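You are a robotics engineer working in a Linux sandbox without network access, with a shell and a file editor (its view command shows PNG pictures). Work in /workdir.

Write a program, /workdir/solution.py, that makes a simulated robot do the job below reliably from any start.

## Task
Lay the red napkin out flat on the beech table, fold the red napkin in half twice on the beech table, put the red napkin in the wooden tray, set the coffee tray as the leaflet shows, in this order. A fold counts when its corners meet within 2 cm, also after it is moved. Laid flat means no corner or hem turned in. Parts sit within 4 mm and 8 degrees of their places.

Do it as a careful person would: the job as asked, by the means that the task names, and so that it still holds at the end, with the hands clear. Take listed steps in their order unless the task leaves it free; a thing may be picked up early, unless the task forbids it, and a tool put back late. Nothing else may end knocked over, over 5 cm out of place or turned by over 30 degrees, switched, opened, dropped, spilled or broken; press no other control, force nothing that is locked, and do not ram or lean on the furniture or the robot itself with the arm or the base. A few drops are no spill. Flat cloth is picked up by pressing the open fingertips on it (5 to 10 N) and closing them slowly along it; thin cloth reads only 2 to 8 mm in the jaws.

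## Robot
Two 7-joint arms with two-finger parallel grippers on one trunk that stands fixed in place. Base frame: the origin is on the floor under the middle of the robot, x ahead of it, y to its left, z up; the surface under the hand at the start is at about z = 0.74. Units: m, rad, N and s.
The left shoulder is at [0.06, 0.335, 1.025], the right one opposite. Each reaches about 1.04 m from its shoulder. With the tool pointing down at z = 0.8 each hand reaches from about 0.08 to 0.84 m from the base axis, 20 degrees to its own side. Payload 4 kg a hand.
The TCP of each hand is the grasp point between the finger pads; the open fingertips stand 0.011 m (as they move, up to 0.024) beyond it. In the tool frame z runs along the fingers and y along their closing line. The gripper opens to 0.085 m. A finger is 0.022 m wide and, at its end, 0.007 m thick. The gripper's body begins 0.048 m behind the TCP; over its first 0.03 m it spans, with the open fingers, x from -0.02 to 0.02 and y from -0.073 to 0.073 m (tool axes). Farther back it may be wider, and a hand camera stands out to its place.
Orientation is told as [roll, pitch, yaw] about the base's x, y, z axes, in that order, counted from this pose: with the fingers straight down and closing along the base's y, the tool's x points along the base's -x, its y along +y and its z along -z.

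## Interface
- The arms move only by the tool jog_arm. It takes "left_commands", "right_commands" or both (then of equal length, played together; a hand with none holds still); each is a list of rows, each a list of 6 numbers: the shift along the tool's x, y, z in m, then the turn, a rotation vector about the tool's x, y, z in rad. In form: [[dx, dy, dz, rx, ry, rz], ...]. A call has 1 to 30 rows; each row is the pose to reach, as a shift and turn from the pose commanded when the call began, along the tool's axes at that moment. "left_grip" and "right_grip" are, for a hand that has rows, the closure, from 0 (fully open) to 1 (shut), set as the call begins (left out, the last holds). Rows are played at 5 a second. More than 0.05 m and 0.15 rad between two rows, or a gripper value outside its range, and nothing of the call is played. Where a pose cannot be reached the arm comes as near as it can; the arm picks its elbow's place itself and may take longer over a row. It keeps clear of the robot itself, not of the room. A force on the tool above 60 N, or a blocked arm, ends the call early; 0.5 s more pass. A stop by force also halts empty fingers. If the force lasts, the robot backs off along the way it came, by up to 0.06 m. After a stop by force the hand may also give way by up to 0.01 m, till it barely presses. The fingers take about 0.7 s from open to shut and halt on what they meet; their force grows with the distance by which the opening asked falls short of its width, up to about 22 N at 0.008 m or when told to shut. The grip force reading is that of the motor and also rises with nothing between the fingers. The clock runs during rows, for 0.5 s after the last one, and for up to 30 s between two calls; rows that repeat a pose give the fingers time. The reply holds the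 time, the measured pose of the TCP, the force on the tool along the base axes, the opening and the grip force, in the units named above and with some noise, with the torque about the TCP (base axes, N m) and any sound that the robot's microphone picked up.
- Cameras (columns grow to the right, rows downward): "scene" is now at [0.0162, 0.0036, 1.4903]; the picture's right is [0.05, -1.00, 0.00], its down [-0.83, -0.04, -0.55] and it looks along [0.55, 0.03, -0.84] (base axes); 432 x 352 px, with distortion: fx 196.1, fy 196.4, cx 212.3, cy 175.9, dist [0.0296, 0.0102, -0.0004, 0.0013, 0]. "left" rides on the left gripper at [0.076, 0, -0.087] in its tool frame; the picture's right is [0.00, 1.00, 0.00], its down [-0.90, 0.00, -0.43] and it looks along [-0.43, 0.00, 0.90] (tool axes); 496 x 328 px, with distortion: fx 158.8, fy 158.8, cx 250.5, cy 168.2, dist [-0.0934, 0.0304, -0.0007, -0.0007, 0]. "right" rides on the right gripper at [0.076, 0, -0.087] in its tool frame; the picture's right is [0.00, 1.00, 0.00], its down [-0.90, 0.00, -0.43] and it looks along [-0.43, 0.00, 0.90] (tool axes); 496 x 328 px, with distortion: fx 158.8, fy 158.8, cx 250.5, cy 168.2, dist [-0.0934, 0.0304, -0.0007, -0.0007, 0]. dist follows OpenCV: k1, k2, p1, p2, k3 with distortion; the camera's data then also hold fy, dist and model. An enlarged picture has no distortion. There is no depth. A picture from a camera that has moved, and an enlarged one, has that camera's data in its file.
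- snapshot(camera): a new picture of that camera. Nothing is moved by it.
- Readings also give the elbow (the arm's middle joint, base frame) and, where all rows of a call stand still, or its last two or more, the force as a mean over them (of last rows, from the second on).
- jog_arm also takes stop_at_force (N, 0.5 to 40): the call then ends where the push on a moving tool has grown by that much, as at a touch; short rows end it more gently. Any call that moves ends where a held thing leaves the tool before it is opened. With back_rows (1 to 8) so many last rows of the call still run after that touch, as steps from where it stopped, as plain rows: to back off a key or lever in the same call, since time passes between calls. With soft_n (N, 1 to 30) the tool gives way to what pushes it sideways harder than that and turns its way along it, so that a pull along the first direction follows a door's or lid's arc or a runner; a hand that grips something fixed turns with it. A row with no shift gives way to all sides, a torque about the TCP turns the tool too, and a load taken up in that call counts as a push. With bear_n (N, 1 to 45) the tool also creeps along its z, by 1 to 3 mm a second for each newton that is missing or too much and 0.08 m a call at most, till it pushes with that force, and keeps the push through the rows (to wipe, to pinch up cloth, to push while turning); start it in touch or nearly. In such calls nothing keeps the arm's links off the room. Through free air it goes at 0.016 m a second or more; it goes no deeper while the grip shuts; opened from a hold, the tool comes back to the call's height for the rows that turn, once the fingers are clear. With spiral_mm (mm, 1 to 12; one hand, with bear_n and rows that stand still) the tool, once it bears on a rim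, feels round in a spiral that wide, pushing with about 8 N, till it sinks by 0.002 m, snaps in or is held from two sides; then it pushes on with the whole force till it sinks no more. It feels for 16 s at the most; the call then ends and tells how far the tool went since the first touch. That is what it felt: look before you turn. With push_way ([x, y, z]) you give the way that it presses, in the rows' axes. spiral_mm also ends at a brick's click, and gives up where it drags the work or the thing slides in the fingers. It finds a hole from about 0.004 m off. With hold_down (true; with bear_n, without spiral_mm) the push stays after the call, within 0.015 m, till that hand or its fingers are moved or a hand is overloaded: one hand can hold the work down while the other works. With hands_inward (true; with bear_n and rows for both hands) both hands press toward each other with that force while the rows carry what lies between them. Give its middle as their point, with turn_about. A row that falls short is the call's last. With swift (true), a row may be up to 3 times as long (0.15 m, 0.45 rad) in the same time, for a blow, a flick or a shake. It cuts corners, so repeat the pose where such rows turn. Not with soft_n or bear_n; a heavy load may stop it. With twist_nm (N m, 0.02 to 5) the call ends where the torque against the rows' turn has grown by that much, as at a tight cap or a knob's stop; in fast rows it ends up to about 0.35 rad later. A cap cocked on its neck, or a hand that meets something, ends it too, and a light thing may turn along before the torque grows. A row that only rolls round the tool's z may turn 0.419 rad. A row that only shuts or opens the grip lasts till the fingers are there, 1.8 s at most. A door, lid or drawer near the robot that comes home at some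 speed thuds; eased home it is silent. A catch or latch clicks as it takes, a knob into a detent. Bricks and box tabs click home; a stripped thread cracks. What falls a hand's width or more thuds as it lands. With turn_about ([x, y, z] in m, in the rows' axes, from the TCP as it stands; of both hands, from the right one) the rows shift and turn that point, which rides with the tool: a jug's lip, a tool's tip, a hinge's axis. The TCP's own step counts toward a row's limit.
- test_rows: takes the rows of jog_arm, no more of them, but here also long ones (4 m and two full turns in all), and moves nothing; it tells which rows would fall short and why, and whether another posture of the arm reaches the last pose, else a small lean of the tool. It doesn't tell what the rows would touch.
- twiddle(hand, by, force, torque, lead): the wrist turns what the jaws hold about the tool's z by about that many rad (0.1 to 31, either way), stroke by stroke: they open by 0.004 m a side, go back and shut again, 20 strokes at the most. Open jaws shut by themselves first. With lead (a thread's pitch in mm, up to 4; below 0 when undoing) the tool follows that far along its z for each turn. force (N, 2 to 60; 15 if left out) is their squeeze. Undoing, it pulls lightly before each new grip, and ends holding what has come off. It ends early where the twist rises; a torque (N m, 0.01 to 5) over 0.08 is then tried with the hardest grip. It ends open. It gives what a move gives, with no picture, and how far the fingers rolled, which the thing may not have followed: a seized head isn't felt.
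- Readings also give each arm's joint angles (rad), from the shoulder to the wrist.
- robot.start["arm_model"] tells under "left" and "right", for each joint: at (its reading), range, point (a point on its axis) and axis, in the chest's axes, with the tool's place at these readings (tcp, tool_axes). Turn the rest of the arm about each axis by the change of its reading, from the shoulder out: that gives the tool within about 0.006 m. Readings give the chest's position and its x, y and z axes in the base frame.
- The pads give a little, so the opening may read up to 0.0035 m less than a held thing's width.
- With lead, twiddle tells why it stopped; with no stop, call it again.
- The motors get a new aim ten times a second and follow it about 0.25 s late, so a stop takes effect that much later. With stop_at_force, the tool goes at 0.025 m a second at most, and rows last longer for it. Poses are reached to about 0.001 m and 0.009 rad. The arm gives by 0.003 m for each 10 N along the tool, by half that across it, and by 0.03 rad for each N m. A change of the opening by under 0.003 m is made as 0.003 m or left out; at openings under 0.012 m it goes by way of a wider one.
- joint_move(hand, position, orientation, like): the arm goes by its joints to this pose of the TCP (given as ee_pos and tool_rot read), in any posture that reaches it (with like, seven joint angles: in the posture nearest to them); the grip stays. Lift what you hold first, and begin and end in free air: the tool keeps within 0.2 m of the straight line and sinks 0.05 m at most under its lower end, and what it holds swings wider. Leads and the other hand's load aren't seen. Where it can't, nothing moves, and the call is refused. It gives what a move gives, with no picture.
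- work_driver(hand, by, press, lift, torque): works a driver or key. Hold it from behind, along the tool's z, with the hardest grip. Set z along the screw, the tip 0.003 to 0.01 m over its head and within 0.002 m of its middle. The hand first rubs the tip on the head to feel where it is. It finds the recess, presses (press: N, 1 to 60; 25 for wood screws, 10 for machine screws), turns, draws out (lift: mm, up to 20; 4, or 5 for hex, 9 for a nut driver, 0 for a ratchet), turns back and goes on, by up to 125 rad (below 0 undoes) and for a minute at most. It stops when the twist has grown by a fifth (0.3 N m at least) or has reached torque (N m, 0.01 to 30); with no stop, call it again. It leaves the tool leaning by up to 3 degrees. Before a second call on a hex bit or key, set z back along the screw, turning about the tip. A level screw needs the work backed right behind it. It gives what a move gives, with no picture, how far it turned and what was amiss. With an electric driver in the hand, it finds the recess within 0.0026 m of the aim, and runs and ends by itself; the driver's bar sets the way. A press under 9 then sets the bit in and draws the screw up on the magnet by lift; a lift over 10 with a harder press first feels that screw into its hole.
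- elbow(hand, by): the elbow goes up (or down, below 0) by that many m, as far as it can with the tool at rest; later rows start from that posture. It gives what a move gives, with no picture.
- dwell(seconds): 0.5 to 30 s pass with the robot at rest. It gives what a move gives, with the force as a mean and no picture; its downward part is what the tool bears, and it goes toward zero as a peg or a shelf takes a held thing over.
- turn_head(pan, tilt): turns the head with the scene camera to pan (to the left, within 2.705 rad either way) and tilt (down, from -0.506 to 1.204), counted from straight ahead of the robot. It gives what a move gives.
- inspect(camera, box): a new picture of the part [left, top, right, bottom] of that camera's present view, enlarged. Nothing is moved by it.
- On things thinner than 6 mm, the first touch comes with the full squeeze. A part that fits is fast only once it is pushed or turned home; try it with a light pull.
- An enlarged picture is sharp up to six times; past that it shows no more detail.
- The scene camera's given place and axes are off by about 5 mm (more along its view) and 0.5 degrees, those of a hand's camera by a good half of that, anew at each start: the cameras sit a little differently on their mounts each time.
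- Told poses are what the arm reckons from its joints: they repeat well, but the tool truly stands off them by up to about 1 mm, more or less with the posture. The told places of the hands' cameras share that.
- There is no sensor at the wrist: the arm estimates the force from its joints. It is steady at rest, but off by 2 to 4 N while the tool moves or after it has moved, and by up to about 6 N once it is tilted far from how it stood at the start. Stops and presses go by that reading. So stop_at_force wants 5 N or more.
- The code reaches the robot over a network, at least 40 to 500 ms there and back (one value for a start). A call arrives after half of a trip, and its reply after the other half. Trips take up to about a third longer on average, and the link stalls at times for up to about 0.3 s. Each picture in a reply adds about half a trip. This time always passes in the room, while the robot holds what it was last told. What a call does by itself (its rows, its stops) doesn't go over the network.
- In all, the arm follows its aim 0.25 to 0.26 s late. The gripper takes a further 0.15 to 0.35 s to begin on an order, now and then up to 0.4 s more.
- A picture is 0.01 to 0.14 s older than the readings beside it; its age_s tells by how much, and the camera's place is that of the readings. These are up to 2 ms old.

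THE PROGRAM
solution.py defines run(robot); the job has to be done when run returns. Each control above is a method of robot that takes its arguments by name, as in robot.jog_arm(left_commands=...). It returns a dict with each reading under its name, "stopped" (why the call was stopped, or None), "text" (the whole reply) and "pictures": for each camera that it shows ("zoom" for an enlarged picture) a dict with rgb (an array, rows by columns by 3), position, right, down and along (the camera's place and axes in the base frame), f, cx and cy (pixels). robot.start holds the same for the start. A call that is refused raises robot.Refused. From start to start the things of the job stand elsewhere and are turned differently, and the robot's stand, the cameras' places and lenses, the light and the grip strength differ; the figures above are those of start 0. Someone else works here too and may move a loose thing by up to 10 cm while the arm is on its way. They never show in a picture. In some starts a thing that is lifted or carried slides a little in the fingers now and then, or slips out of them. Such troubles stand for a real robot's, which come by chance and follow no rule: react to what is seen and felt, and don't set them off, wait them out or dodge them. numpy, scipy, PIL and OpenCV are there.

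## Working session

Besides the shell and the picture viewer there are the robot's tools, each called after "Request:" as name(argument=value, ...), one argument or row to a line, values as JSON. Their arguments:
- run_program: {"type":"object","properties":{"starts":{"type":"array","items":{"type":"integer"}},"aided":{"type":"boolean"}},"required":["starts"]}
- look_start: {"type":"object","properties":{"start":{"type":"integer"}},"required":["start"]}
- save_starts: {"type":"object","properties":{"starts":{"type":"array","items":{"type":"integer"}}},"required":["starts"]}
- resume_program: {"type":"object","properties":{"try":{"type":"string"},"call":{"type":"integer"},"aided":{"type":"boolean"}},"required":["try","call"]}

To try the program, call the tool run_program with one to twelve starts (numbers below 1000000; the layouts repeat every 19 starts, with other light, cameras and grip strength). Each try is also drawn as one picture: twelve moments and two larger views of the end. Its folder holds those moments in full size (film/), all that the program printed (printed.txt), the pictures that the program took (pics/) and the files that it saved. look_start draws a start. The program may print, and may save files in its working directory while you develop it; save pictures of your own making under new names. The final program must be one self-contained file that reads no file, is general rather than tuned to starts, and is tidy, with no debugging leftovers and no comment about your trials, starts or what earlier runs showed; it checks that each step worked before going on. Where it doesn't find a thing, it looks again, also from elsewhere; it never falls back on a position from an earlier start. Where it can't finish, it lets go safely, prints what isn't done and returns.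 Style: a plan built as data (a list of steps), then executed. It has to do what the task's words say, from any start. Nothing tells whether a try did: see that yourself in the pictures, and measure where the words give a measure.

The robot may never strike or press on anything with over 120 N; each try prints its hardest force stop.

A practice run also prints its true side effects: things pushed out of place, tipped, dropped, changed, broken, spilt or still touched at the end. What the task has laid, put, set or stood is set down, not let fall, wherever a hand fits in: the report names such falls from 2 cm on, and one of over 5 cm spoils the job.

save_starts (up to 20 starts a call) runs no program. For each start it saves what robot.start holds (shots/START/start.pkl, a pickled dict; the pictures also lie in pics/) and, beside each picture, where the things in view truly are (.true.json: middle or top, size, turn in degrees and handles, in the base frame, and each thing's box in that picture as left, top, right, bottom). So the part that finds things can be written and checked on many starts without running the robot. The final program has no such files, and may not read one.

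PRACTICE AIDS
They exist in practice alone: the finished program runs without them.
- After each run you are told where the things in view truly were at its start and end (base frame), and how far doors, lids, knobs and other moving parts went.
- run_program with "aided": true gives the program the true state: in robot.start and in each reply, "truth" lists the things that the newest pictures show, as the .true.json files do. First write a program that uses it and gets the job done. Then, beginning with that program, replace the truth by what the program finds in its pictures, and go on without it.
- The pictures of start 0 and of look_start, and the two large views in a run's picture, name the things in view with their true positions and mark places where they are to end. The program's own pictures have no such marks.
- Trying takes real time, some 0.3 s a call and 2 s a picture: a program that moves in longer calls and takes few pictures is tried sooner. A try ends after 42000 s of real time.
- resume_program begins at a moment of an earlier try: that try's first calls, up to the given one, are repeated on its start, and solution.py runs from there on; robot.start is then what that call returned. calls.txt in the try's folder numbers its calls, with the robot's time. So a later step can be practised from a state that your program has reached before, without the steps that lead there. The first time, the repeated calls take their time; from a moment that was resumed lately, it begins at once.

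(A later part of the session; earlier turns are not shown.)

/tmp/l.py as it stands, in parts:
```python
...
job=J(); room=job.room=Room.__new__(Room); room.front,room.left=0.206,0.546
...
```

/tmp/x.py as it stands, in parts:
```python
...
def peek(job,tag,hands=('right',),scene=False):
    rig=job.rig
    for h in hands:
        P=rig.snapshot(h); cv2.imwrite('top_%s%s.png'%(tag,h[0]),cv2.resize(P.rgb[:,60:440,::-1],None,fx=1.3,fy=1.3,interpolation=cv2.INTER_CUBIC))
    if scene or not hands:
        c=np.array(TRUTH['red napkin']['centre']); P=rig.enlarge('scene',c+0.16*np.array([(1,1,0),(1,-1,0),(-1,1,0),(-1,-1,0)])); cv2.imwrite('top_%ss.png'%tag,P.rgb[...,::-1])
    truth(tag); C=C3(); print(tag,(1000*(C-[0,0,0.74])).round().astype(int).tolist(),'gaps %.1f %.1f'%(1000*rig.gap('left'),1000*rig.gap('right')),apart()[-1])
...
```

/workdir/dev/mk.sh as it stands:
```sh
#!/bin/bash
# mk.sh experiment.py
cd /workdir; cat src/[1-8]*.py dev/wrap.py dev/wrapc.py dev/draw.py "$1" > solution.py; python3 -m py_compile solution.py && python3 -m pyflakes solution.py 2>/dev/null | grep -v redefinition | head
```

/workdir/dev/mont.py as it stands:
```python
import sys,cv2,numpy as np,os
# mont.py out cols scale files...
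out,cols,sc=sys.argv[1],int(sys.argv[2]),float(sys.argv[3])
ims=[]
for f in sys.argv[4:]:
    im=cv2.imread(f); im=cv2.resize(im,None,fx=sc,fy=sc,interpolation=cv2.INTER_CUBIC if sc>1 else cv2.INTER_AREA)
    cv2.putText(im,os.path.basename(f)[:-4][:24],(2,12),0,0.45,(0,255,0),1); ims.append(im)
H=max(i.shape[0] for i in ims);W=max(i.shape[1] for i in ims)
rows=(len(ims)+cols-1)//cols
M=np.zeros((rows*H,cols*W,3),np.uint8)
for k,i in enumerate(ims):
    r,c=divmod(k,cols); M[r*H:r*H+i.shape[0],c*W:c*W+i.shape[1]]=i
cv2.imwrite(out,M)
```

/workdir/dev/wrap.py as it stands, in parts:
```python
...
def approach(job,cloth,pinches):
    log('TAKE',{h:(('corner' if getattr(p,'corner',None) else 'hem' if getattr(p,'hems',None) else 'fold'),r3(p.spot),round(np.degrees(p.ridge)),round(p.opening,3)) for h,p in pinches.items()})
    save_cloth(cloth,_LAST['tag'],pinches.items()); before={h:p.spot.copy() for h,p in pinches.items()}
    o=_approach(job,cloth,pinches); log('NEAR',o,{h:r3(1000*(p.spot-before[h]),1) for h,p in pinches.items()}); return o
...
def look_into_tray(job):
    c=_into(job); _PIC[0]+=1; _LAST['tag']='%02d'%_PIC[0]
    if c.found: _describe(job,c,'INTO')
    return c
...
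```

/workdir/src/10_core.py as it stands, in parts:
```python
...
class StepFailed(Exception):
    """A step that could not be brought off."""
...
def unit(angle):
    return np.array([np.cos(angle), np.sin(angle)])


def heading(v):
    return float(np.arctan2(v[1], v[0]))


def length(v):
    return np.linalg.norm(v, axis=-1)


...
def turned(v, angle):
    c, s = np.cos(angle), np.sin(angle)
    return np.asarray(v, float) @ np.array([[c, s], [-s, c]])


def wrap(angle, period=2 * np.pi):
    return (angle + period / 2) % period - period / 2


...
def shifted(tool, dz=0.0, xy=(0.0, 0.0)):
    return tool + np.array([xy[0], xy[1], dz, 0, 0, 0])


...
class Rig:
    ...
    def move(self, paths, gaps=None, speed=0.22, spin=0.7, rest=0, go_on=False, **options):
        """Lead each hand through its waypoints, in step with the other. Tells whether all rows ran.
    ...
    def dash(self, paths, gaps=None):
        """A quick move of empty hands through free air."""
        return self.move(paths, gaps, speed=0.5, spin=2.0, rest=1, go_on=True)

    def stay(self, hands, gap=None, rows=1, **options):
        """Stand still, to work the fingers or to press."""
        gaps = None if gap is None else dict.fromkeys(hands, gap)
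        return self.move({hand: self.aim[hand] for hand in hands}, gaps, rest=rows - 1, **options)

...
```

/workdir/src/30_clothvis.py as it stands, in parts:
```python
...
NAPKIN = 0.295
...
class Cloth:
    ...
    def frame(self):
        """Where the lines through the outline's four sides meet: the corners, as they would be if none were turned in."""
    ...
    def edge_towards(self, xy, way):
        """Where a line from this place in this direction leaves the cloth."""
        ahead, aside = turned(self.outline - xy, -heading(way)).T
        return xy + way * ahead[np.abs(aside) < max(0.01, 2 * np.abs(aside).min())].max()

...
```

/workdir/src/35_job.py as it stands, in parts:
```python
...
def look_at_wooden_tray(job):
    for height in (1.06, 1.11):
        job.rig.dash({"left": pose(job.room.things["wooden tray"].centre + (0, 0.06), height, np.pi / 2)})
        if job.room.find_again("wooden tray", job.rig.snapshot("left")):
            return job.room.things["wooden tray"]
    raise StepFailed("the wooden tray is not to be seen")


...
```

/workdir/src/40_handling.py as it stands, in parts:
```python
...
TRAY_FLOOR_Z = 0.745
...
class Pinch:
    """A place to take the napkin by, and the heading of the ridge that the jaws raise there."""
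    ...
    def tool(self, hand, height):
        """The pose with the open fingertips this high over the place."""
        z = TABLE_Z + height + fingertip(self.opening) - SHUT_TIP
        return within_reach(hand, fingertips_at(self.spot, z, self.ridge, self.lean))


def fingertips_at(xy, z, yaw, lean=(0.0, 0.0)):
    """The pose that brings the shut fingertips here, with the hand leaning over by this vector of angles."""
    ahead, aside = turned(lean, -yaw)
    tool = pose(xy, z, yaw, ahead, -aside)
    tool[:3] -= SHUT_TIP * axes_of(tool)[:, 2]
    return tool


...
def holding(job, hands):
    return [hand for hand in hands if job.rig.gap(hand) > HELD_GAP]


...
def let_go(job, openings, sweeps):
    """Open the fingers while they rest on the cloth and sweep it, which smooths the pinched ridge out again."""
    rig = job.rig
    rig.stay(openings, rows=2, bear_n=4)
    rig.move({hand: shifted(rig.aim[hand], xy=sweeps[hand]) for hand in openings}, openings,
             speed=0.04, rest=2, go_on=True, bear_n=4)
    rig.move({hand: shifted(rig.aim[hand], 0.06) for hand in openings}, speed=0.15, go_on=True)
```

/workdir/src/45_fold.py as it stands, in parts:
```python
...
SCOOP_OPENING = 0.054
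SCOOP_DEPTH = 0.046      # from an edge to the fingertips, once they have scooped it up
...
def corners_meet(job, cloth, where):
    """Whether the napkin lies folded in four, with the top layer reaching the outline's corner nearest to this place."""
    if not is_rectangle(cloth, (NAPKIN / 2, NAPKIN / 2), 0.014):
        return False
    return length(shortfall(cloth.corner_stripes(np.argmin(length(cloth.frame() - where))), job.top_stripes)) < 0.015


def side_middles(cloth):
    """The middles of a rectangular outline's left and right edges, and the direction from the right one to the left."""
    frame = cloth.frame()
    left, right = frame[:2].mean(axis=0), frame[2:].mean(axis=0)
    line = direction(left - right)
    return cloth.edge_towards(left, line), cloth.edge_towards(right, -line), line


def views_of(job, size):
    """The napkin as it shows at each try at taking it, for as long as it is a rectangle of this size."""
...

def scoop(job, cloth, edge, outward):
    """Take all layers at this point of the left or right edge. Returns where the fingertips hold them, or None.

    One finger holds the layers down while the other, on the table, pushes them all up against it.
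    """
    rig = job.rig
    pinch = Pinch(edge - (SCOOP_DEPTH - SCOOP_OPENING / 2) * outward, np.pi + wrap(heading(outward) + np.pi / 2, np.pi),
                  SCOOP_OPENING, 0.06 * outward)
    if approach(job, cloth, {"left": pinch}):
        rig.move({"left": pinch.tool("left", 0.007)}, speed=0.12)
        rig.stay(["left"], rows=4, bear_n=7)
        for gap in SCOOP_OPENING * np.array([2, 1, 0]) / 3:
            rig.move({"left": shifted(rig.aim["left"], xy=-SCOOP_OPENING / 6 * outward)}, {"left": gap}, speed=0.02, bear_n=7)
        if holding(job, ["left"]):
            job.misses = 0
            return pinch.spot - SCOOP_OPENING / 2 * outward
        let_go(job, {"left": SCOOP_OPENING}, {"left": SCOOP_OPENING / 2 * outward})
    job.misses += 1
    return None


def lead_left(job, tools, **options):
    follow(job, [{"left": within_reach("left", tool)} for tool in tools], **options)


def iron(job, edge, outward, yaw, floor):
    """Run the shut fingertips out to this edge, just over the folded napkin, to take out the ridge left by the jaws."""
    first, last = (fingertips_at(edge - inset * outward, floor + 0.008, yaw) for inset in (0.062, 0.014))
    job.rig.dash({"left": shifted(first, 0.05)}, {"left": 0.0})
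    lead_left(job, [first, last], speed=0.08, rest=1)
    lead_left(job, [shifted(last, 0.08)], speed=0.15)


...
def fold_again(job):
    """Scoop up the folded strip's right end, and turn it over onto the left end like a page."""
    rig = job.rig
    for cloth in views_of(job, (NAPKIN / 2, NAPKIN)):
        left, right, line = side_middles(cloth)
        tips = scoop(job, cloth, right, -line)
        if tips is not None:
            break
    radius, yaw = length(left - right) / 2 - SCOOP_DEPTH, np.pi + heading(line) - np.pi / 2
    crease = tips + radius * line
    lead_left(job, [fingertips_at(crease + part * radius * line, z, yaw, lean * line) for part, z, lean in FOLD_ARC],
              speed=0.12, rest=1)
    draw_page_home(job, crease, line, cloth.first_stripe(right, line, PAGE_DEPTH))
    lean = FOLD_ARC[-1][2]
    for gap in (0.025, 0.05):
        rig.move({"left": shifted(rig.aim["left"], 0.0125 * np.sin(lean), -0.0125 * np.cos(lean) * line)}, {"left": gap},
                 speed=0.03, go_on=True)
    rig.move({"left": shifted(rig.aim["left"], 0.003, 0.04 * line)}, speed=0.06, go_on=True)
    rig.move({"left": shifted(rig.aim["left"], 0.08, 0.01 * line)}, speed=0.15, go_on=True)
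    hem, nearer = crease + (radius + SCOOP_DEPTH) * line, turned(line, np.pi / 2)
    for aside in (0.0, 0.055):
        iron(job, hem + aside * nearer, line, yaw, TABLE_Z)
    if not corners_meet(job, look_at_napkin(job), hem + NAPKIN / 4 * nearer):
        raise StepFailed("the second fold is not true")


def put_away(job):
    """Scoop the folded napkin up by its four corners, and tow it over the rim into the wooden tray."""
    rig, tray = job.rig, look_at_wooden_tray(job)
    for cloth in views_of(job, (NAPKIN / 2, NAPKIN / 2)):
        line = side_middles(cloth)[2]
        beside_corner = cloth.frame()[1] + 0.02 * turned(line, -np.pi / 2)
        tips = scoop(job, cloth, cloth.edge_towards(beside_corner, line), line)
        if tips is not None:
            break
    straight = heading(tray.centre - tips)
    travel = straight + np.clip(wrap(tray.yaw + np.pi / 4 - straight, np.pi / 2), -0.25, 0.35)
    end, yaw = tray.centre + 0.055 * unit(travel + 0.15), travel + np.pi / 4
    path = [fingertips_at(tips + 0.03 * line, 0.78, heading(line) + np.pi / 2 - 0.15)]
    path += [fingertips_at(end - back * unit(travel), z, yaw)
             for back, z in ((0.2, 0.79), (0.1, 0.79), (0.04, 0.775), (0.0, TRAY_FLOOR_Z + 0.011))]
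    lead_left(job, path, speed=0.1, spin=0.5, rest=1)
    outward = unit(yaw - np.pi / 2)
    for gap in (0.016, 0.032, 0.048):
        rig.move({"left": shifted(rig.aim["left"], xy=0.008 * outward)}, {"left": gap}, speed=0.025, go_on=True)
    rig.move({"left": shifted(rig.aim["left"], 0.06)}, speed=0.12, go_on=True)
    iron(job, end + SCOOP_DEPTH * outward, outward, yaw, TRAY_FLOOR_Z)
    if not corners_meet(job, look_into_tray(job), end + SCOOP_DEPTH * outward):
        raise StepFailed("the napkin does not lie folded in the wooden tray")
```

```bash
cd /workdir; for r in 021 023 028 029 030; do for d in runs/${r}_*; do echo "=== $d"; grep -E "bear_n|^TRUE" $d/log.txt | tail -24 | cut -c1-200; done; done
```

```text
=== runs/021_start33
#4 jog_ 4 {'bear_n': 7} t 174.2  L [.305,.132,.764] [.06,0,3.14] F[-1.0,1.0,2.0] gap 0.0541 q[1.4,1.0,1.3,2.3,-1.3,1.0,.8]
#5 jog_ 3 {'bear_n': 7,'left_grip': 0.58} t 175.4  L [.306,.124,.764] [.06,0,3.14] F[-1.0,3.0,5.0] gap 0.036 q[1.5,1.0,1.3,2.3,-1.3,1.0,.7]
#6 jog_ 3 {'bear_n': 7,'left_grip': 0.79} t 176.5  L [.306,.114,.766] [.07,0,3.14] F[0,0,11.0] gap 0.0172 q[1.5,1.0,1.3,2.3,-1.3,1.0,.7]
#7 jog_ 3 {'bear_n': 7,'left_grip': 1.0} t 178.2  L [.306,.106,.766] [.06,0,-3.14] F[-1.0,3.0,8.0] gap 0.0063 q[1.5,1.0,1.3,2.3,-1.3,1.0,.6]
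TRUE T1 0.23 0.767 [[.291,.107,.752],[.288,.107,.744],[.285,.106,.746],[.284,.107,.74]] [1,3,3,4,6,7]
TRUE T2 0.19 0.814 [[.375,.257,.798],[.373,.259,.79],[.371,.261,.792],[.369,.262,.784]] [2,2,2,5,5,7]
TRUE T3 0.2 0.813 [[.368,.356,.798],[.366,.358,.79],[.363,.36,.792],[.362,.362,.784]] [2,2,3,5,6,8]
TRUE T4 0.21 0.78 [[.361,.456,.764],[.359,.458,.756],[.357,.46,.758],[.355,.461,.75]] [2,2,2,5,5,7]
TRUE T5 0.23 0.768 [[.381,.481,.749],[.38,.485,.746],[.371,.478,.749],[.372,.481,.746]] [3,4,8,9,10,11]
TRUE T6 0.23 0.768 [[.381,.481,.749],[.38,.485,.746],[.371,.478,.749],[.372,.481,.746]] [3,4,8,9,10,11]
=== runs/023_start33
TRUE 01 0.52 0.751 [[.286,-.15,.741],[.286,-.15,.743],[.283,.146,.742],[.283,.145,.741]] [0,1,295,295,296,296]
#8 jog_ 4 {'bear_n': 7} t 154.0  L [.357,-.133,.765] [-.06,0,-3.12] F[-1.0,-1.0,2.0] gap 0.0541 q[1.2,.9,.3,1.4,-.2,.9,-.9]
#9 jog_ 3 {'bear_n': 7,'left_grip': 0.58} t 155.2  L [.356,-.125,.764] [-.05,0,-3.12] F[-2.0,-2.0,5.0] gap 0.0363 q[1.1,.9,.3,1.4,-.2,.9,-.9]
#10 jog_ 3 {'bear_n': 7,'left_grip': 0.79} t 156.8  L [.356,-.116,.765] [-.05,0,-3.12] F[0,-2.0,8.0] gap 0.0182 q[1.1,.9,.3,1.5,-.2,.9,-.8]
#11 jog_ 3 {'bear_n': 7,'left_grip': 1.0} t 158.5  L [.356,-.107,.765] [-.05,0,-3.12] F[-1.0,-4.0,6.0] gap 0.004 q[1.1,.9,.3,1.5,-.2,.8,-.8]
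TRUE 02 0.27 0.761 [[.283,.128,.748],[.285,.138,.743],[.283,.154,.742],[.283,.153,.741]] [1,10,15,16,24,25]
TRUE 03 0.27 0.761 [[.283,.128,.748],[.285,.138,.743],[.283,.154,.742],[.283,.153,.741]] [1,10,15,16,24,25]
TRUE 04 0.27 0.761 [[.283,.128,.748],[.285,.138,.743],[.283,.154,.742],[.283,.153,.741]] [1,10,15,16,24,25]
TRUE 05 0.27 0.761 [[.283,.128,.748],[.285,.138,.743],[.283,.154,.742],[.283,.153,.741]] [1,10,15,16,24,25]
#37 jog_ 4 {'bear_n': 7} t 201.8  L [.301,.14,.762] [.06,-.01,3.11] F[0,0,3.0] gap 0.0535 q[.6,.6,0,2.3,-.2,.2,-.4]
#38 jog_ 3 {'bear_n': 7,'left_grip': 0.58} t 202.9  L [.301,.132,.764] [.05,0,3.11] F[0,2.0,10.0] gap 0.037 q[.6,.6,0,2.3,-.2,.2,-.4]
#39 jog_ 3 {'bear_n': 7,'left_grip': 0.79} t 204.1  L [.301,.121,.766] [.06,0,3.11] F[1.0,2.0,10.0] gap 0.0175 q[.7,.6,0,2.3,-.2,.2,-.4]
#40 jog_ 3 {'bear_n': 7,'left_grip': 1.0} t 205.8  L [.3,.113,.766] [.06,0,3.11] F[0,2.0,6.0] gap 0.0063 q[.7,.6,0,2.3,-.2,.2,-.4]
TRUE 06 0.26 0.765 [[.404,.461,.754],[.407,.461,.754],[.419,.465,.746],[.418,.468,.746]] [2,3,12,13,15,15]
TRUE 07 0.26 0.764 [[.404,.36,.754],[.407,.36,.755],[.418,.364,.747],[.418,.367,.746]] [2,3,11,13,14,15]
=== runs/028_start33
TRUE 01 0.52 0.751 [[.286,-.15,.741],[.286,-.15,.743],[.283,.146,.742],[.283,.145,.741]] [0,1,295,295,296,296]
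#8 jog_ 4 {'bear_n': 7} t 153.9  L [.356,-.133,.763] [-.06,0,-3.12] F[0,-1.0,2.0] gap 0.0541 q[1.2,.9,.3,1.4,-.2,.9,-.9]
#9 jog_ 3 {'bear_n': 7,'left_grip': 0.58} t 155.1  L [.356,-.124,.764] [-.06,0,-3.12] F[-2.0,-2.0,5.0] gap 0.0363 q[1.2,.9,.3,1.4,-.2,.9,-.9]
#10 jog_ 3 {'bear_n': 7,'left_grip': 0.79} t 156.2  L [.356,-.117,.765] [-.05,0,-3.12] F[-1.0,-4.0,7.0] gap 0.0185 q[1.1,.9,.3,1.5,-.2,.9,-.8]
#11 jog_ 3 {'bear_n': 7,'left_grip': 1.0} t 157.9  L [.356,-.107,.765] [-.06,0,-3.12] F[-2.0,-3.0,6.0] gap 0.0036 q[1.1,.9,.3,1.5,-.2,.8,-.8]
TRUE page 0.24 0.774 [[.291,.097,.773],[.294,.099,.773],[.283,.153,.742],[.283,.151,.741]] [2,3,53,54,55,56]
TRUE 02 0.27 0.756 [[.281,.15,.75],[.283,.16,.745],[.283,.152,.743],[.283,.151,.741]] [1,2,2,8,9,10]
TRUE 03 0.27 0.756 [[.281,.15,.75],[.283,.16,.745],[.283,.152,.743],[.283,.151,.741]] [1,2,2,8,9,10]
#40 jog_ 4 {'bear_n': 7} t 196.8  L [.296,.141,.763] [.07,0,3.12] F[0,1.0,1.0] gap 0.0545 q[.6,.6,0,2.4,-.2,.2,-.4]
#41 jog_ 3 {'bear_n': 7,'left_grip': 0.58} t 198.7  L [.296,.132,.765] [.07,0,3.12] F[0,-1.0,4.0] gap 0.0271 q[.6,.6,0,2.4,-.2,.2,-.4]
#42 jog_ 3 {'bear_n': 7,'left_grip': 0.79} t 199.9  L [.296,.123,.766] [.07,0,3.12] F[0,2.0,9.0] gap 0.0165 q[.6,.6,0,2.3,-.2,.2,-.4]
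#43 jog_ 3 {'bear_n': 7,'left_grip': 1.0} t 201.0  L [.296,.113,.768] [.07,0,3.12] F[-1.0,-2.0,7.0] gap 0.0033 q[.7,.6,0,2.3,-.2,.2,-.5]
TRUE 04 0.28 0.765 [[.443,.473,.756],[.426,.464,.746],[.416,.455,.746],[.422,.455,.746]] [6,9,13,19,27,32]
=== runs/029_start33
TRUE A 0.23 0.781 [[.278,.114,.778],[.284,.113,.749],[.29,.124,.741],[.289,.117,.742]] [6,6,7,11,12,15]
TRUE B 0.21 0.825 [[.289,.285,.823],[.292,.277,.794],[.301,.273,.778],[.299,.276,.785]] [3,7,8,9,13,16]
TRUE C 0.25 0.791 [[.391,.457,.79],[.395,.449,.76],[.395,.443,.745],[.402,.446,.753]] [6,7,7,8,14,15]
TRUE D 0.27 0.776 [[.424,.468,.76],[.417,.46,.746],[.395,.447,.746],[.406,.449,.75]] [10,11,15,25,26,35]
TRUE E 0.27 0.776 [[.424,.468,.76],[.417,.46,.746],[.395,.447,.746],[.406,.449,.75]] [10,11,15,25,26,35]
TRUE F 0.28 0.765 [[.441,.471,.746],[.419,.461,.746],[.415,.453,.746],[.42,.453,.746]] [5,8,8,24,27,31]
=== runs/030_start33
#4 jog_ 6 {'bear_n': 10} t 197.6  L [.297,.14,.761] [.04,0,3.11] F[0,2.0,9.0] gap 0.0554 q[.6,.6,0,2.4,-.2,.2,-.4]
#5 jog_ 3 {'bear_n': 10,'left_grip': 0.58} t 198.8  L [.297,.131,.764] [.05,.01,3.12] F[1.0,2.0,13.0] gap 0.0373 q[.7,.6,0,2.3,-.2,.2,-.5]
#6 jog_ 3 {'bear_n': 10,'left_grip': 0.79} t 200.4  L [.297,.121,.766] [.05,0,3.12] F[0,0,15.0] gap 0.0191 q[.7,.6,0,2.3,-.2,.2,-.5]
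#7 jog_ 3 {'bear_n': 10,'left_grip': 1.0} t 202.1  L [.297,.113,.767] [.04,.01,3.12] F[2.0,2.0,10.0] gap 0.0043 q[.7,.6,0,2.3,-.2,.2,-.5]
TRUE A 0.23 0.778 [[.284,.112,.771],[.3,.113,.752],[.283,.114,.746],[.285,.114,.741]] [2,2,2,15,16,17]
TRUE C 0.23 0.789 [[.392,.452,.783],[.399,.431,.766],[.395,.452,.758],[.395,.449,.752]] [3,3,4,18,21,22]
TRUE E 0.26 0.773 [[.419,.461,.764],[.42,.444,.749],[.417,.456,.748],[.416,.455,.746]] [1,5,6,11,12,17]
TRUE F 0.27 0.76 [[.441,.464,.748],[.426,.445,.746],[.423,.457,.747],[.423,.456,.746]] [1,11,12,19,19,24]
```

```bash
cd /workdir; cat > dev/x1.py <<'EOF'
def scoop2(job,edge,outward,yaw,lean,force,depth=0.046):
    rig=job.rig; op=depth+0.008
    pinch = Pinch(edge - (depth - op / 2) * outward, yaw, op, lean * outward)
    rig.dash({"left": pinch.tool("left", 0.08)},{'left':op}); peek(job,'0',('left',))
    rig.move({"left": pinch.tool("left", 0.005)}, speed=0.1)
    rig.stay(["left"], rows=5, bear_n=force)
    for gap in op * np.array([2, 1, 0]) / 3:
        rig.move({"left": shifted(rig.aim["left"], xy=-op / 6 * outward)}, {"left": gap}, speed=0.02, bear_n=force)
    return pinch.spot - op / 2 * outward
def body(job):
    rig=job.rig; h='left'; rig.aim[h][5]=3.12
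    tray=job.room.things['wooden tray']; tray.centre=np.array([0.375,0.388]); line=unit(np.pi/2-0.0)
    fwd=turned(line,-np.pi/2)
    tips=scoop2(job,np.array([0.4315,0.128]),fwd,heading(line),LEAN,FORCE); peek(job,'A',(h,))
    straight = heading(tray.centre - tips)
    travel = straight + np.clip(wrap(tray.yaw + np.pi / 4 - straight, np.pi / 2), -0.3, 0.3)
    end, yaw = tray.centre + 0.055 * unit(travel + 0.15), travel + np.pi / 4
    print('travel',travel,end)
    path = [fingertips_at(tips + 0.02 * (line+fwd), 0.78, heading(line) + 0.2)]
    path += [fingertips_at(end - back * unit(travel), z, yaw) for back, z in ((0.2, 0.79),)]
    lead_left(job, path, speed=0.1, spin=0.5, rest=1); peek(job,'B',(h,),True)
    path = [fingertips_at(end - back * unit(travel), z, yaw) for back, z in ((0.1, 0.79), (0.04, 0.775), (0.0, TRAY_FLOOR_Z + 0.011))]
    lead_left(job, path, speed=0.1, spin=0.5, rest=1); peek(job,'C',(h,))
    outward = unit(yaw - np.pi / 2)
    for gap in (0.016, 0.032, 0.048):
        rig.move({"left": shifted(rig.aim["left"], xy=0.008 * outward)}, {"left": gap}, speed=0.025, go_on=True)
    rig.move({"left": shifted(rig.aim["left"], 0.06)}, speed=0.12, go_on=True); peek(job,'E',(h,))
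    iron(job, end + SCOOP_DEPTH * outward, outward, yaw, TRAY_FLOOR_Z); peek(job,'F',(h,))
LEAN,FORCE=0.05,8
EOF
cat dev/x0.py dev/x1.py > /tmp/x.py; dev/mk.sh /tmp/x.py; grep -E "^LOOK|^TRUE" runs/028_start33/log.txt | cut -c1-250
```

```text
LOOK 01 call 4 t 146.6 area 0.508 hem 0.96 sides [.15,.294,.148,.294] bulge 0.004 blunt [1,3,2,0] corners [([.428,.147],.94,0),([.281,.148],.87,0),([.285,-.147],.87,1),([.432,-.146],.93,1)]
TRUE 01 0.52 0.751 [[.286,-.15,.741],[.286,-.15,.743],[.283,.146,.742],[.283,.145,.741]] [0,1,295,295,296,296]
TRUE page 0.24 0.774 [[.291,.097,.773],[.294,.099,.773],[.283,.153,.742],[.283,.151,.741]] [2,3,53,54,55,56]
LOOK 02 call 32 t 187.3 area 0.253 hem 0.30 sides [.148,.151,.147,.143] bulge 0.007 blunt [3,3,4,-4] corners []
TRUE 02 0.27 0.756 [[.281,.15,.75],[.283,.16,.745],[.283,.152,.743],[.283,.151,.741]] [1,2,2,8,9,10]
LOOK 03 call 36 t 190.4 area 0.253 hem 0.30 sides [.149,.15,.147,.144] bulge 0.007 blunt [3,3,3,-3] corners []
TRUE 03 0.27 0.756 [[.281,.15,.75],[.283,.16,.745],[.283,.152,.743],[.283,.151,.741]] [1,2,2,8,9,10]
TRUE 04 0.28 0.765 [[.443,.473,.756],[.426,.464,.746],[.416,.455,.746],[.422,.455,.746]] [6,9,13,19,27,32]
```

Request:
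resume_program(
  try="028_start33",
  call=123,
  aided=true,
)

```text
start 33: the program ran to its end; ended at 219 s after 23 calls; force stops 0; side effects: guest basket was pushed out of place; picture: runs/031_start33/film.png
truly, at the start (base frame, m): red napkin middle [0.363, -0.114, 0.758], its own corners [[0.373, -0.104, 0.741], [0.487, -0.116, 0.742], [0.338, -0.164, 0.773], [0.219, -0.091, 0.741]], 27% lying open; beech table top [0.6, -0.07, 0.74], turned -90.0 degrees; wooden tray inside top [0.376, 0.291, 0.745], turned -103.0 degrees; copper coffee tray middle [0.303, -0.367, 0.745], turned -84.0 degrees; coffee saucer middle [0.543, -0.323, 0.754], turned -75.0 degrees; small water tumbler middle [0.443, -0.32, 0.78], turned -75.0 degrees; brass sweet dish middle [0.468, -0.398, 0.757], turned -75.0 degrees; lemon cologne bottle middle [0.502, -0.451, 0.784], turned -75.0 degrees; guest cup middle [0.618, -0.442, 0.772], turned -17.0 degrees; domed dish lid middle [0.498, -0.513, 0.767], turned -75.0 degrees; crockery tray middle [0.526, -0.402, 0.744], turned -75.0 degrees; coffee tray leaflet middle [0.737, -0.135, 0.873], turned -81.0 degrees; wooden tray middle [0.376, 0.291, 0.754], turned -103.0 degrees
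truly, at the end (base frame, m): red napkin middle [0.37, 0.385, 0.748], its own corners [[0.277, 0.36, 0.752], [0.273, 0.36, 0.747], [0.278, 0.358, 0.747], [0.281, 0.356, 0.746]], 26% lying open; beech table top [0.6, -0.07, 0.74], turned -90.0 degrees; wooden tray inside top [0.375, 0.388, 0.745], turned -103.0 degrees; copper coffee tray middle [0.303, -0.367, 0.745], turned -84.0 degrees; coffee saucer middle [0.543, -0.323, 0.754], turned -75.0 degrees; small water tumbler middle [0.443, -0.32, 0.78], turned -75.0 degrees; brass sweet dish middle [0.468, -0.398, 0.757], turned -75.0 degrees; lemon cologne bottle middle [0.502, -0.451, 0.784], turned -75.0 degrees; guest cup middle [0.618, -0.442, 0.772], turned -17.0 degrees; domed dish lid middle [0.498, -0.513, 0.767], turned -75.0 degrees; wooden tray middle [0.375, 0.388, 0.754], turned -103.0 degrees; crockery tray middle [0.526, -0.402, 0.744], turned -75.0 degrees
0 [[281, 150, 10], [283, 160, 5], [283, 152, 3], [283, 151, 1]] gaps 54.5 85.1 10
A [[280, 156, 11], [277, 160, 6], [279, 154, 3], [279, 153, 1]] gaps 7.9 85.1 7
travel 1.911159008984176 [0.34909798 0.43651892]
B [[332, 196, 5], [328, 198, 2], [334, 193, 2], [335, 193, 1]] gaps 4.3 85.1 8
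C [[277, 359, 11], [273, 359, 7], [279, 356, 7], [282, 355, 6]] gaps 4.3 85.1 9
E [[277, 360, 11], [273, 360, 7], [278, 358, 7], [281, 356, 6]] gaps 48.5 85.1 8
F [[277, 360, 12], [273, 360, 7], [278, 358, 7], [281, 356, 6]] gaps 0.0 85.1 8
```

```bash
cd /workdir; d=runs/031_start33; python3 dev/mont.py /tmp/m.png 4 0.8 $d/top_0l.png $d/top_Al.png $d/top_Bl.png $d/top_Bs.png $d/top_Cl.png $d/top_El.png $d/top_Fl.png; grep -E "bear_n|^TRUE" $d/log.txt | cut -c1-200
```

```text
TRUE 0 0.27 0.756 [[.281,.15,.75],[.283,.16,.745],[.283,.152,.743],[.283,.151,.741]] [1,2,2,8,9,10]
#5 jog_ 5 {'bear_n': 8} t 198.9  L [.414,.127,.762] [.05,0,1.56] F[-1.0,0,9.0] gap 0.0551 q[0,.9,-.8,1.9,.9,.8,.3]
#6 jog_ 3 {'bear_n': 8,'left_grip': 0.58} t 200.1  L [.406,.126,.764] [.05,0,1.56] F[2.0,-2.0,8.0] gap 0.037 q[0,.9,-.8,2.0,.9,.8,.2]
#7 jog_ 3 {'bear_n': 8,'left_grip': 0.79} t 201.8  L [.398,.126,.766] [.04,.01,1.56] F[3.0,-2.0,10.0] gap 0.0185 q[0,.9,-.8,2.0,.9,.8,.2]
#8 jog_ 3 {'bear_n': 8,'left_grip': 1.0} t 203.4  L [.389,.126,.767] [.04,.01,1.56] F[4.0,-3.0,9.0] gap 0.0079 q[0,.8,-.8,2.0,.9,.7,.2]
TRUE A 0.22 0.773 [[.28,.156,.751],[.277,.16,.746],[.279,.154,.743],[.279,.153,.741]] [1,2,3,5,6,7]
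TRUE B 0.21 0.82 [[.332,.196,.745],[.328,.198,.742],[.334,.193,.742],[.335,.193,.741]] [1,3,4,4,7,8]
TRUE C 0.22 0.789 [[.277,.359,.751],[.273,.359,.747],[.279,.356,.747],[.282,.355,.746]] [3,3,4,6,6,9]
TRUE E 0.26 0.763 [[.277,.36,.751],[.273,.36,.747],[.278,.358,.747],[.281,.356,.746]] [2,3,4,5,5,8]
TRUE F 0.26 0.759 [[.277,.36,.752],[.273,.36,.747],[.278,.358,.747],[.281,.356,.746]] [2,3,4,5,5,8]
```

View /tmp/m.png

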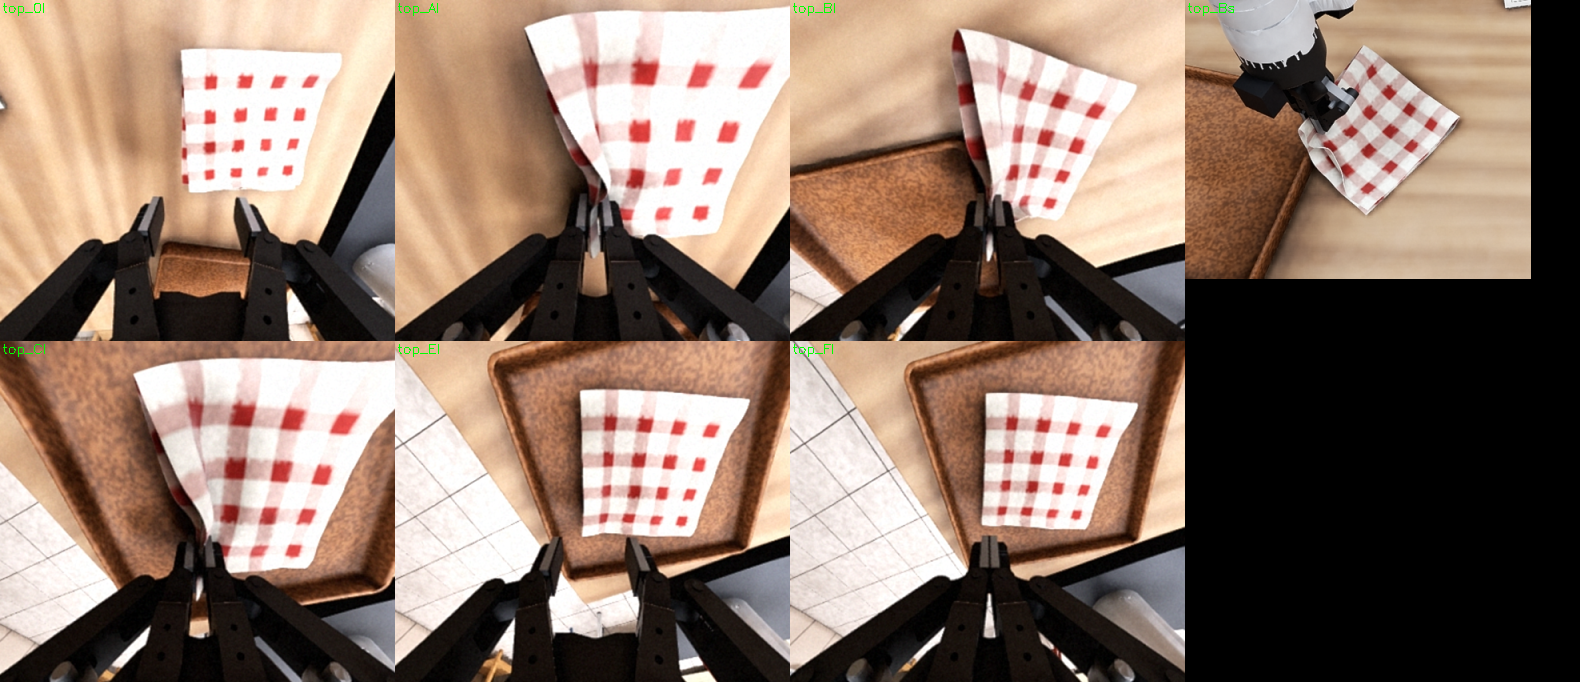

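```bash
cd /workdir; python3 - <<'EOF'
p='src/45_fold.py'; s=open(p).read()
a=s.index('def scoop('); b=s.index('def lead_left(')
s=s[:a]+'''def scoop(job, cloth, edge, outward, yaw):
    """Take all layers at this point of an edge. Returns where the fingertips hold them, or None.

    One finger holds the layers down while the other, on the table, pushes them all up against it.
    """
    rig = job.rig
    pinch = Pinch(edge - (SCOOP_DEPTH - SCOOP_OPENING / 2) * outward, yaw, SCOOP_OPENING, 0.05 * outward)
    if approach(job, cloth, {"left": pinch}):
        rig.move({"left": pinch.tool("left", 0.005)}, speed=0.12)
        rig.stay(["left"], rows=5, bear_n=8)
        for gap in SCOOP_OPENING * np.array([2, 1, 0]) / 3:
            rig.move({"left": shifted(rig.aim["left"], xy=-SCOOP_OPENING / 6 * outward)}, {"left": gap}, speed=0.02, bear_n=8)
        if holding(job, ["left"]):
            job.misses = 0
            return pinch.spot - SCOOP_OPENING / 2 * outward
        let_go(job, {"left": SCOOP_OPENING}, {"left": SCOOP_OPENING / 2 * outward})
    job.misses += 1
    return None


'''+s[b:]
s=s.replace('''        tips = scoop(job, cloth, right, -line)
        if tips is not None:
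            break
    radius, yaw = length(left - right) / 2 - SCOOP_DEPTH, np.pi + heading(line) - np.pi / 2
''','''        yaw = heading(line) + np.pi / 2
        tips = scoop(job, cloth, right, -line, yaw)
        if tips is not None:
            break
    radius = length(left - right) / 2 - SCOOP_DEPTH
''')
a=s.index('def put_away(')
s=s[:a]+'''def put_away(job):
    """Scoop the folded napkin up by the left end of its far crease, and tow it over the rim into the wooden tray."""
    rig, tray = job.rig, look_at_wooden_tray(job)
    for cloth in views_of(job, (NAPKIN / 2, NAPKIN / 2)):
        line = side_middles(cloth)[2]
        forward = turned(line, -np.pi / 2)
        tips = scoop(job, cloth, cloth.edge_towards(cloth.frame()[0] - 0.024 * line, forward), forward, heading(line))
        if tips is not None:
            break
    straight = heading(tray.centre - tips)
    travel = straight + np.clip(wrap(tray.yaw + np.pi / 4 - straight, np.pi / 2), -0.3, 0.3)
    end, yaw = tray.centre + 0.055 * unit(travel + 0.15), travel + np.pi / 4
    path = [fingertips_at(tips + 0.02 * (line + forward), 0.78, heading(line) + 0.2)]
    path += [fingertips_at(end - back * unit(travel), z, yaw)
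             for back, z in ((0.2, 0.79), (0.1, 0.79), (0.04, 0.775), (0.0, TRAY_FLOOR_Z + 0.011))]
    lead_left(job, path, speed=0.1, spin=0.5, rest=1)
    outward = unit(yaw - np.pi / 2)
    for gap in (0.016, 0.032, 0.048):
        rig.move({"left": shifted(rig.aim["left"], xy=0.008 * outward)}, {"left": gap}, speed=0.025, go_on=True)
    rig.move({"left": shifted(rig.aim["left"], 0.06)}, speed=0.12, go_on=True)
    iron(job, end + SCOOP_DEPTH * outward, outward, yaw, TRAY_FLOOR_Z)
    if not corners_meet(job, look_into_tray(job), end - 0.1 * outward + 0.024 * unit(yaw)):
        raise StepFailed("the napkin does not lie folded in the wooden tray")
'''
open(p,'w').write(s)
EOF
cat src/50_partvis.py
```

```text
# ---------------------------------------------------------------- seeing the coffee things

FLOOR_Z = 0.744          # of the copper tray and of the crockery tray


def ramp(value, low, high):
    return np.clip((value - low) / (high - low), 0, 1)


def ring_of_points(radius, z, count):
    """Points round a level circle about the origin, and the circle's direction at each."""
    angles = np.linspace(0, 2 * np.pi, count, endpoint=False)
    return at_height(radius * unit(angles).T, z), at_height(unit(angles + np.pi / 2).T, 0.0)


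def line_of_points(first, last, count=8):
    return np.linspace(first, last, count), np.tile(direction(np.subtract(last, first)), (count, 1))


def joined(curves):
    return tuple(np.concatenate(part) for part in zip(*curves))


class View:
    """A picture prepared for matching: which way its edges run, whatever their contrast, and its tints."""

    def __init__(self, picture, blur=1.0):
        self.picture = picture
        image = cv2.GaussianBlur(np.log(picture.rgb.astype(np.float32) + 20), (0, 0), blur)
        down, right = np.gradient(image, axis=(0, 1))
        xx, yy, xy = (cv2.GaussianBlur((a * b).sum(axis=2), (0, 0), blur)
                      for a, b in ((right, right), (down, down), (right, down)))
        strength = 0.7 * (xx + yy) + 0.5 * cv2.GaussianBlur(xx + yy, (0, 0), 2.5 * blur) + (0.008 / blur) ** 2
        self.edges = (np.dstack([yy - xx, -2 * xy]) / strength[..., None]).astype(np.float32)
        rgb = cv2.GaussianBlur(picture.rgb.astype(np.float32), (0, 0), 0.7) + 4
        red, yellow = np.log(rgb[..., 0] / rgb[..., 1]), np.log(rgb[..., 1] / rgb[..., 2])
        self.tints = {"white": ramp(np.abs(red) + np.abs(yellow), 0.42, 0.26) * ramp(rgb[..., 1], 50, 90),
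                      "pink": ramp(np.abs(yellow), 0.25, 0.12) * ramp(red, -0.2, -0.08),
                      "brass": ramp(yellow, 0.45, 0.7) * ramp(red, 0.05, 0.2),
                      "lemon": ramp(yellow, 0.2, 0.45) * ramp(np.abs(red), 0.2, 0.12)}

    def edge_support(self, points, tangents):
        """For each point, up to about 1 if an edge runs through it along its tangent."""
        pixels = self.picture.project(points)
        x, y = np.moveaxis(self.picture.project(points + 0.001 * tangents) - pixels, -1, 0)
        edges = sample(self.edges, pixels)
        agreement = (edges[..., 0] * (x * x - y * y) + edges[..., 1] * 2 * x * y) / (x * x + y * y + 1e-9)
        return agreement * self.picture.holds(pixels)

    def blank(self, points):
        """Forget the edges of something known that lies within these points."""
        hull = cv2.convexHull(np.round(self.picture.project(points)).astype(np.int32))
        cv2.fillConvexPoly(self.edges, hull, (0, 0))

    def tint(self, name, points):
        pixels = self.picture.project(points)
        return sample(self.tints[name], pixels) * self.picture.holds(pixels)


class Shape:
    """A round part, measured from the middle of its foot."""

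    def __init__(self, radius, height, circles, tints=(), wall=None, marks=(), mark_tint=None, period=None, least=0.6):
        self.radius, self.height, self.wall, self.period, self.least = radius, height, wall, period, least
        self.circles = joined(ring_of_points(r, z, count) for r, z, count in circles)
        self.tints = [(name, ring_of_points(r, z, 10)[0]) for name, r, z in tints]
        self.marks = joined(line_of_points(*mark) for mark in marks)
        self.mark_tint = mark_tint

    def side_lines(self, eyes):
        """The wall's two outlines as seen from these places."""
        (r0, z0), (r1, z1) = self.wall
        heights = np.linspace(z0, z1, 8)
        radii = np.interp(heights, (z0, z1), (r0, r1))
        radius_at_eye = r0 + (r1 - r0) * (eyes[:, 2] - z0) / (z1 - z0)
        aside = np.arccos(np.clip(radius_at_eye / (length(eyes[:, :2]) + 1e-6), -1, 1))
        curves = []
        for sense in (1, -1):
            outward = unit(np.arctan2(eyes[:, 1], eyes[:, 0]) + sense * aside).T[:, None]
            points = at_height(outward * radii[:, None], heights)
            curves.append((points, np.broadcast_to((points[:, -1:] - points[:, :1]) / (z1 - z0), points.shape)))
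        return curves

    def match(self, feet, axes, views):
        """How well the pictures bear out each of these poses: by outline, weighed down where the tints differ."""
        total = 0
        for view in views:
            curves = [tuple(np.broadcast_to(part, (len(feet), *part.shape)) for part in self.circles)]
            if self.wall:
                curves += self.side_lines(((view.picture.position - feet)[:, None] @ axes)[:, 0])
            points, tangents = (np.concatenate(part, axis=1) @ np.swapaxes(axes, -1, -2) for part in zip(*curves))
            score = view.edge_support(feet[:, None] + points, tangents).mean(axis=1)
            for name, probes in self.tints:
                share = view.tint(name, feet[:, None] + probes @ np.swapaxes(axes, -1, -2)).mean(axis=1)
                score = score * ramp(share, -0.1, 0.5)
            total = total + score / len(views)
        return total


SWEET = [(0.0095 * x, 0.0095 * y, 0.016) for x, y in ((1, 1), (-1, 1), (-1, -1), (1, -1), (1, 1))]
SHAPES = {
    "saucer": Shape(0.046, 0.020, [(0.0458, 0.0195, 40), (0.0444, 0.0198, 30), (0.0432, 0.019, 30), (0.020, 0.008, 16)],
                    [("white", 0.032, 0.011), ("white", 0.010, 0.006)]),
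    "cup": Shape(0.0285, 0.055, [(0.0285, 0.055, 40), (0.026, 0.055, 30)], [("white", 0.018, 0.055)],
                 marks=[((0.033, y, 0.046), (0.042, y, 0.044)) for y in (0.003, -0.003)],
                 mark_tint=("white", (0.034, 0, 0.046), (0.043, 0, 0.044)), period=2 * np.pi),
    "tumbler": Shape(0.025, 0.072, [(0.024, 0.071, 40), (0.021, 0.001, 20)], wall=((0.0215, 0.008), (0.0245, 0.066)),
                     least=0.42),
    "dish": Shape(0.027, 0.027, [(0.0269, 0.027, 32), (0.0247, 0.027, 24)],
                  [("brass", 0.022, 0.026), ("pink", 0.005, 0.016)],
                  marks=list(zip(SWEET, SWEET[1:])), period=np.pi / 2),
    "lid": Shape(0.0275, 0.046, [(0.027, 0.0066, 40), (0.0064, 0.040, 12)],
                 [("brass", 0.020, 0.018), ("brass", 0.010, 0.026)]),
    "bottle": Shape(0.015, 0.080, [(0.015, 0.052, 24), (0.0076, 0.0775, 24)], [("lemon", 0.012, 0.056)],
                    wall=((0.015, 0.012), (0.015, 0.048)),
                    marks=[((-0.007, -0.0155, z), (0.007, -0.0155, z)) for z in (0.027, 0.033)],
                    mark_tint=("white", (-0.007, -0.0155, 0.030), (0.007, -0.0155, 0.030)), period=2 * np.pi),
}


class Part:
    """Where one of the coffee things is: the middle of its foot, and its axes as a matrix's columns."""

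    def __init__(self, name, foot, axes, score=0.0):
        self.name, self.shape = name, SHAPES[name]
        self.foot, self.axes, self.score = np.array(foot, float), axes, score

    @property
    def turn(self):
        return heading(self.axes[:, 0])

    @property
    def tilt(self):
        return float(np.arccos(min(self.axes[2, 2], 1.0)))

    def place(self, local):
        return self.foot + np.asarray(local) @ self.axes.T

    def bounds(self, margin):
        """Points that a picture has to hold to show the part with this margin."""
        return self.place(np.concatenate([ring_of_points(self.shape.radius + margin, z, 12)[0]
                                          for z in (0.0, self.shape.height)]))

    def best_of(self, twists, views, pivot=None):
        """The part after the best matching of these shifts and turns about the pivot, or about its top."""
        turns = Rotation.from_rotvec(twists[:, 3:]).as_matrix()
        pivot = self.place((0, 0, 0.9 * self.shape.height)) if pivot is None else pivot
        feet, axes = pivot + twists[:, :3] + turns @ (self.foot - pivot), turns @ self.axes
        scores = self.shape.match(feet, axes, views)
        best = np.argmax(scores)
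        return Part(self.name, feet[best], axes[best], float(scores[best]))

    def fitted(self, views, reach, free=2):
        """The pose near this one that matches best. Its first so many of x, y, z and two tilts may change."""
        scale = np.array([1, 1, 1, 25, 25, 0]) * np.eye(6)
        part = self.best_of(lattice(scale[:2] * 0.001, round(reach / 0.001)), views)
        for step in (0.001, 0.0005, 0.00025):
            for _ in range(12):
                before, part = part.score, part.best_of(lattice(scale[:free] * step, 1), views)
                if part.score < before + 1e-4:
                    break
        return part

    def with_marks_found(self, views):
        """The part turned about its axis to where its marks show best, if they show at all."""
        shape = self.shape
        angles = np.radians(np.arange(-180, 180)) * shape.period / (2 * np.pi)
        axes = self.axes @ Rotation.from_rotvec(angles[:, None] * [0, 0, 1]).as_matrix()
        points, tangents = (part @ np.swapaxes(axes, -1, -2) for part in shape.marks)
        total = 0
        for view in views:
            scores = view.edge_support(self.foot + points, tangents).mean(axis=1)
            if shape.mark_tint:
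                name, first, last = shape.mark_tint
                probes = self.foot + line_of_points(first, last)[0] @ np.swapaxes(axes, -1, -2)
                scores = scores * ramp(view.tint(name, probes).mean(axis=1), 0, 0.5)
            total = total + ndimage.gaussian_filter1d(scores, 2, mode="wrap")
        self.mark_score = float(total.max())
        return Part(self.name, self.foot, axes[np.argmax(total)], self.score) if total.max() > 0.25 else self


def upright(turn):
    return Rotation.from_rotvec((0, 0, turn)).as_matrix()


def parts_in(view, feet, names):
    """Those of these parts that stand at any of these places. The plainest are found first and then left out."""
    found = {}
    for name in sorted(names, key=("saucer", "dish", "cup", "lid", "bottle", "tumbler").index):
        scores = SHAPES[name].match(feet, np.eye(3)[None], [view])
        part = Part(name, feet[np.argmax(scores)], np.eye(3)).fitted([view], 0.002)
        if part.score > SHAPES[name].least:
            found[name] = part
            view.blank(part.bounds(0.002))
    return found


# For each part that stands on the copper tray: the middle of its ring, in the tray's axes, and the inner radius.
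RINGS = {"saucer": ((-0.064, 0.0), 0.027), "tumbler": ((0.042, 0.036), 0.022),
         "dish": ((0.086, -0.024), 0.021), "bottle": ((0.016, -0.044), 0.016)}
TRAY_RIM = joined(line_of_points((sense * x0, sense * y0, FLOOR_Z), (sense * x1, sense * y1, FLOOR_Z), 9)
                  for sense in (1, -1) for inset in (0.001, 0.005)
                  for x0, y0, x1, y1 in ((-0.09, 0.075 - inset, 0.09, 0.075 - inset),
                                         (0.125 - inset, -0.04, 0.125 - inset, 0.04)))


def ring_in(picture, xy, radius, reach):
    """The middle of the ring near this place, found by its dark inner wall, or None."""
    step, margin = 0.0005, radius + 0.004
    view = TopView(picture, xy - margin - reach, xy + margin + reach, step, FLOOR_Z)
    dark = cv2.morphologyEx(np.log(view.rgb[..., :2].sum(axis=2)), cv2.MORPH_BLACKHAT, np.ones((9, 9), np.uint8))
    half = int(margin / step)
    off = np.hypot(*np.mgrid[-half:half + 1, -half:half + 1]) * step - radius
    line, beside = (np.exp(-(off / width) ** 2) for width in (0.0008, 0.002))
    kernel = (line / line.sum() - beside / beside.sum()).astype(np.float32)
    response = cv2.matchTemplate(dark / (dark + 0.05) * view.seen, kernel, cv2.TM_CCORR)
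    _, score, _, pixel = cv2.minMaxLoc(cv2.resize(response, None, fx=4, fy=4, interpolation=cv2.INTER_CUBIC))
    return view.place((np.array(pixel) + 0.5) / 4 - 0.5 + half) if score > 0.085 else None


def tray_in(view, tray, reach):
    """The pose within this reach of the copper tray's known one at which its rim shows best, and how well."""
    best = np.array([*tray.centre, tray.yaw])
    for step, count in ((0.004, round(reach / 0.004)), (0.002, 2), (0.0007, 2)):
        shifts = lattice(np.eye(2) * step, count)
        options = []
        for yaw in best[2] + 10 * step * np.arange(-min(count, 8), min(count, 8) + 1):
            points, tangents = (part @ upright(yaw).T for part in TRAY_RIM)
            scores = view.edge_support(at_height(best[:2] + shifts, 0.0)[:, None] + points, tangents).mean(axis=1)
            options.append((scores.max(), *(best[:2] + shifts[np.argmax(scores)]), yaw))
        score, *best = max(options)
    return Box(best[:2], best[2], tray.size), score
```

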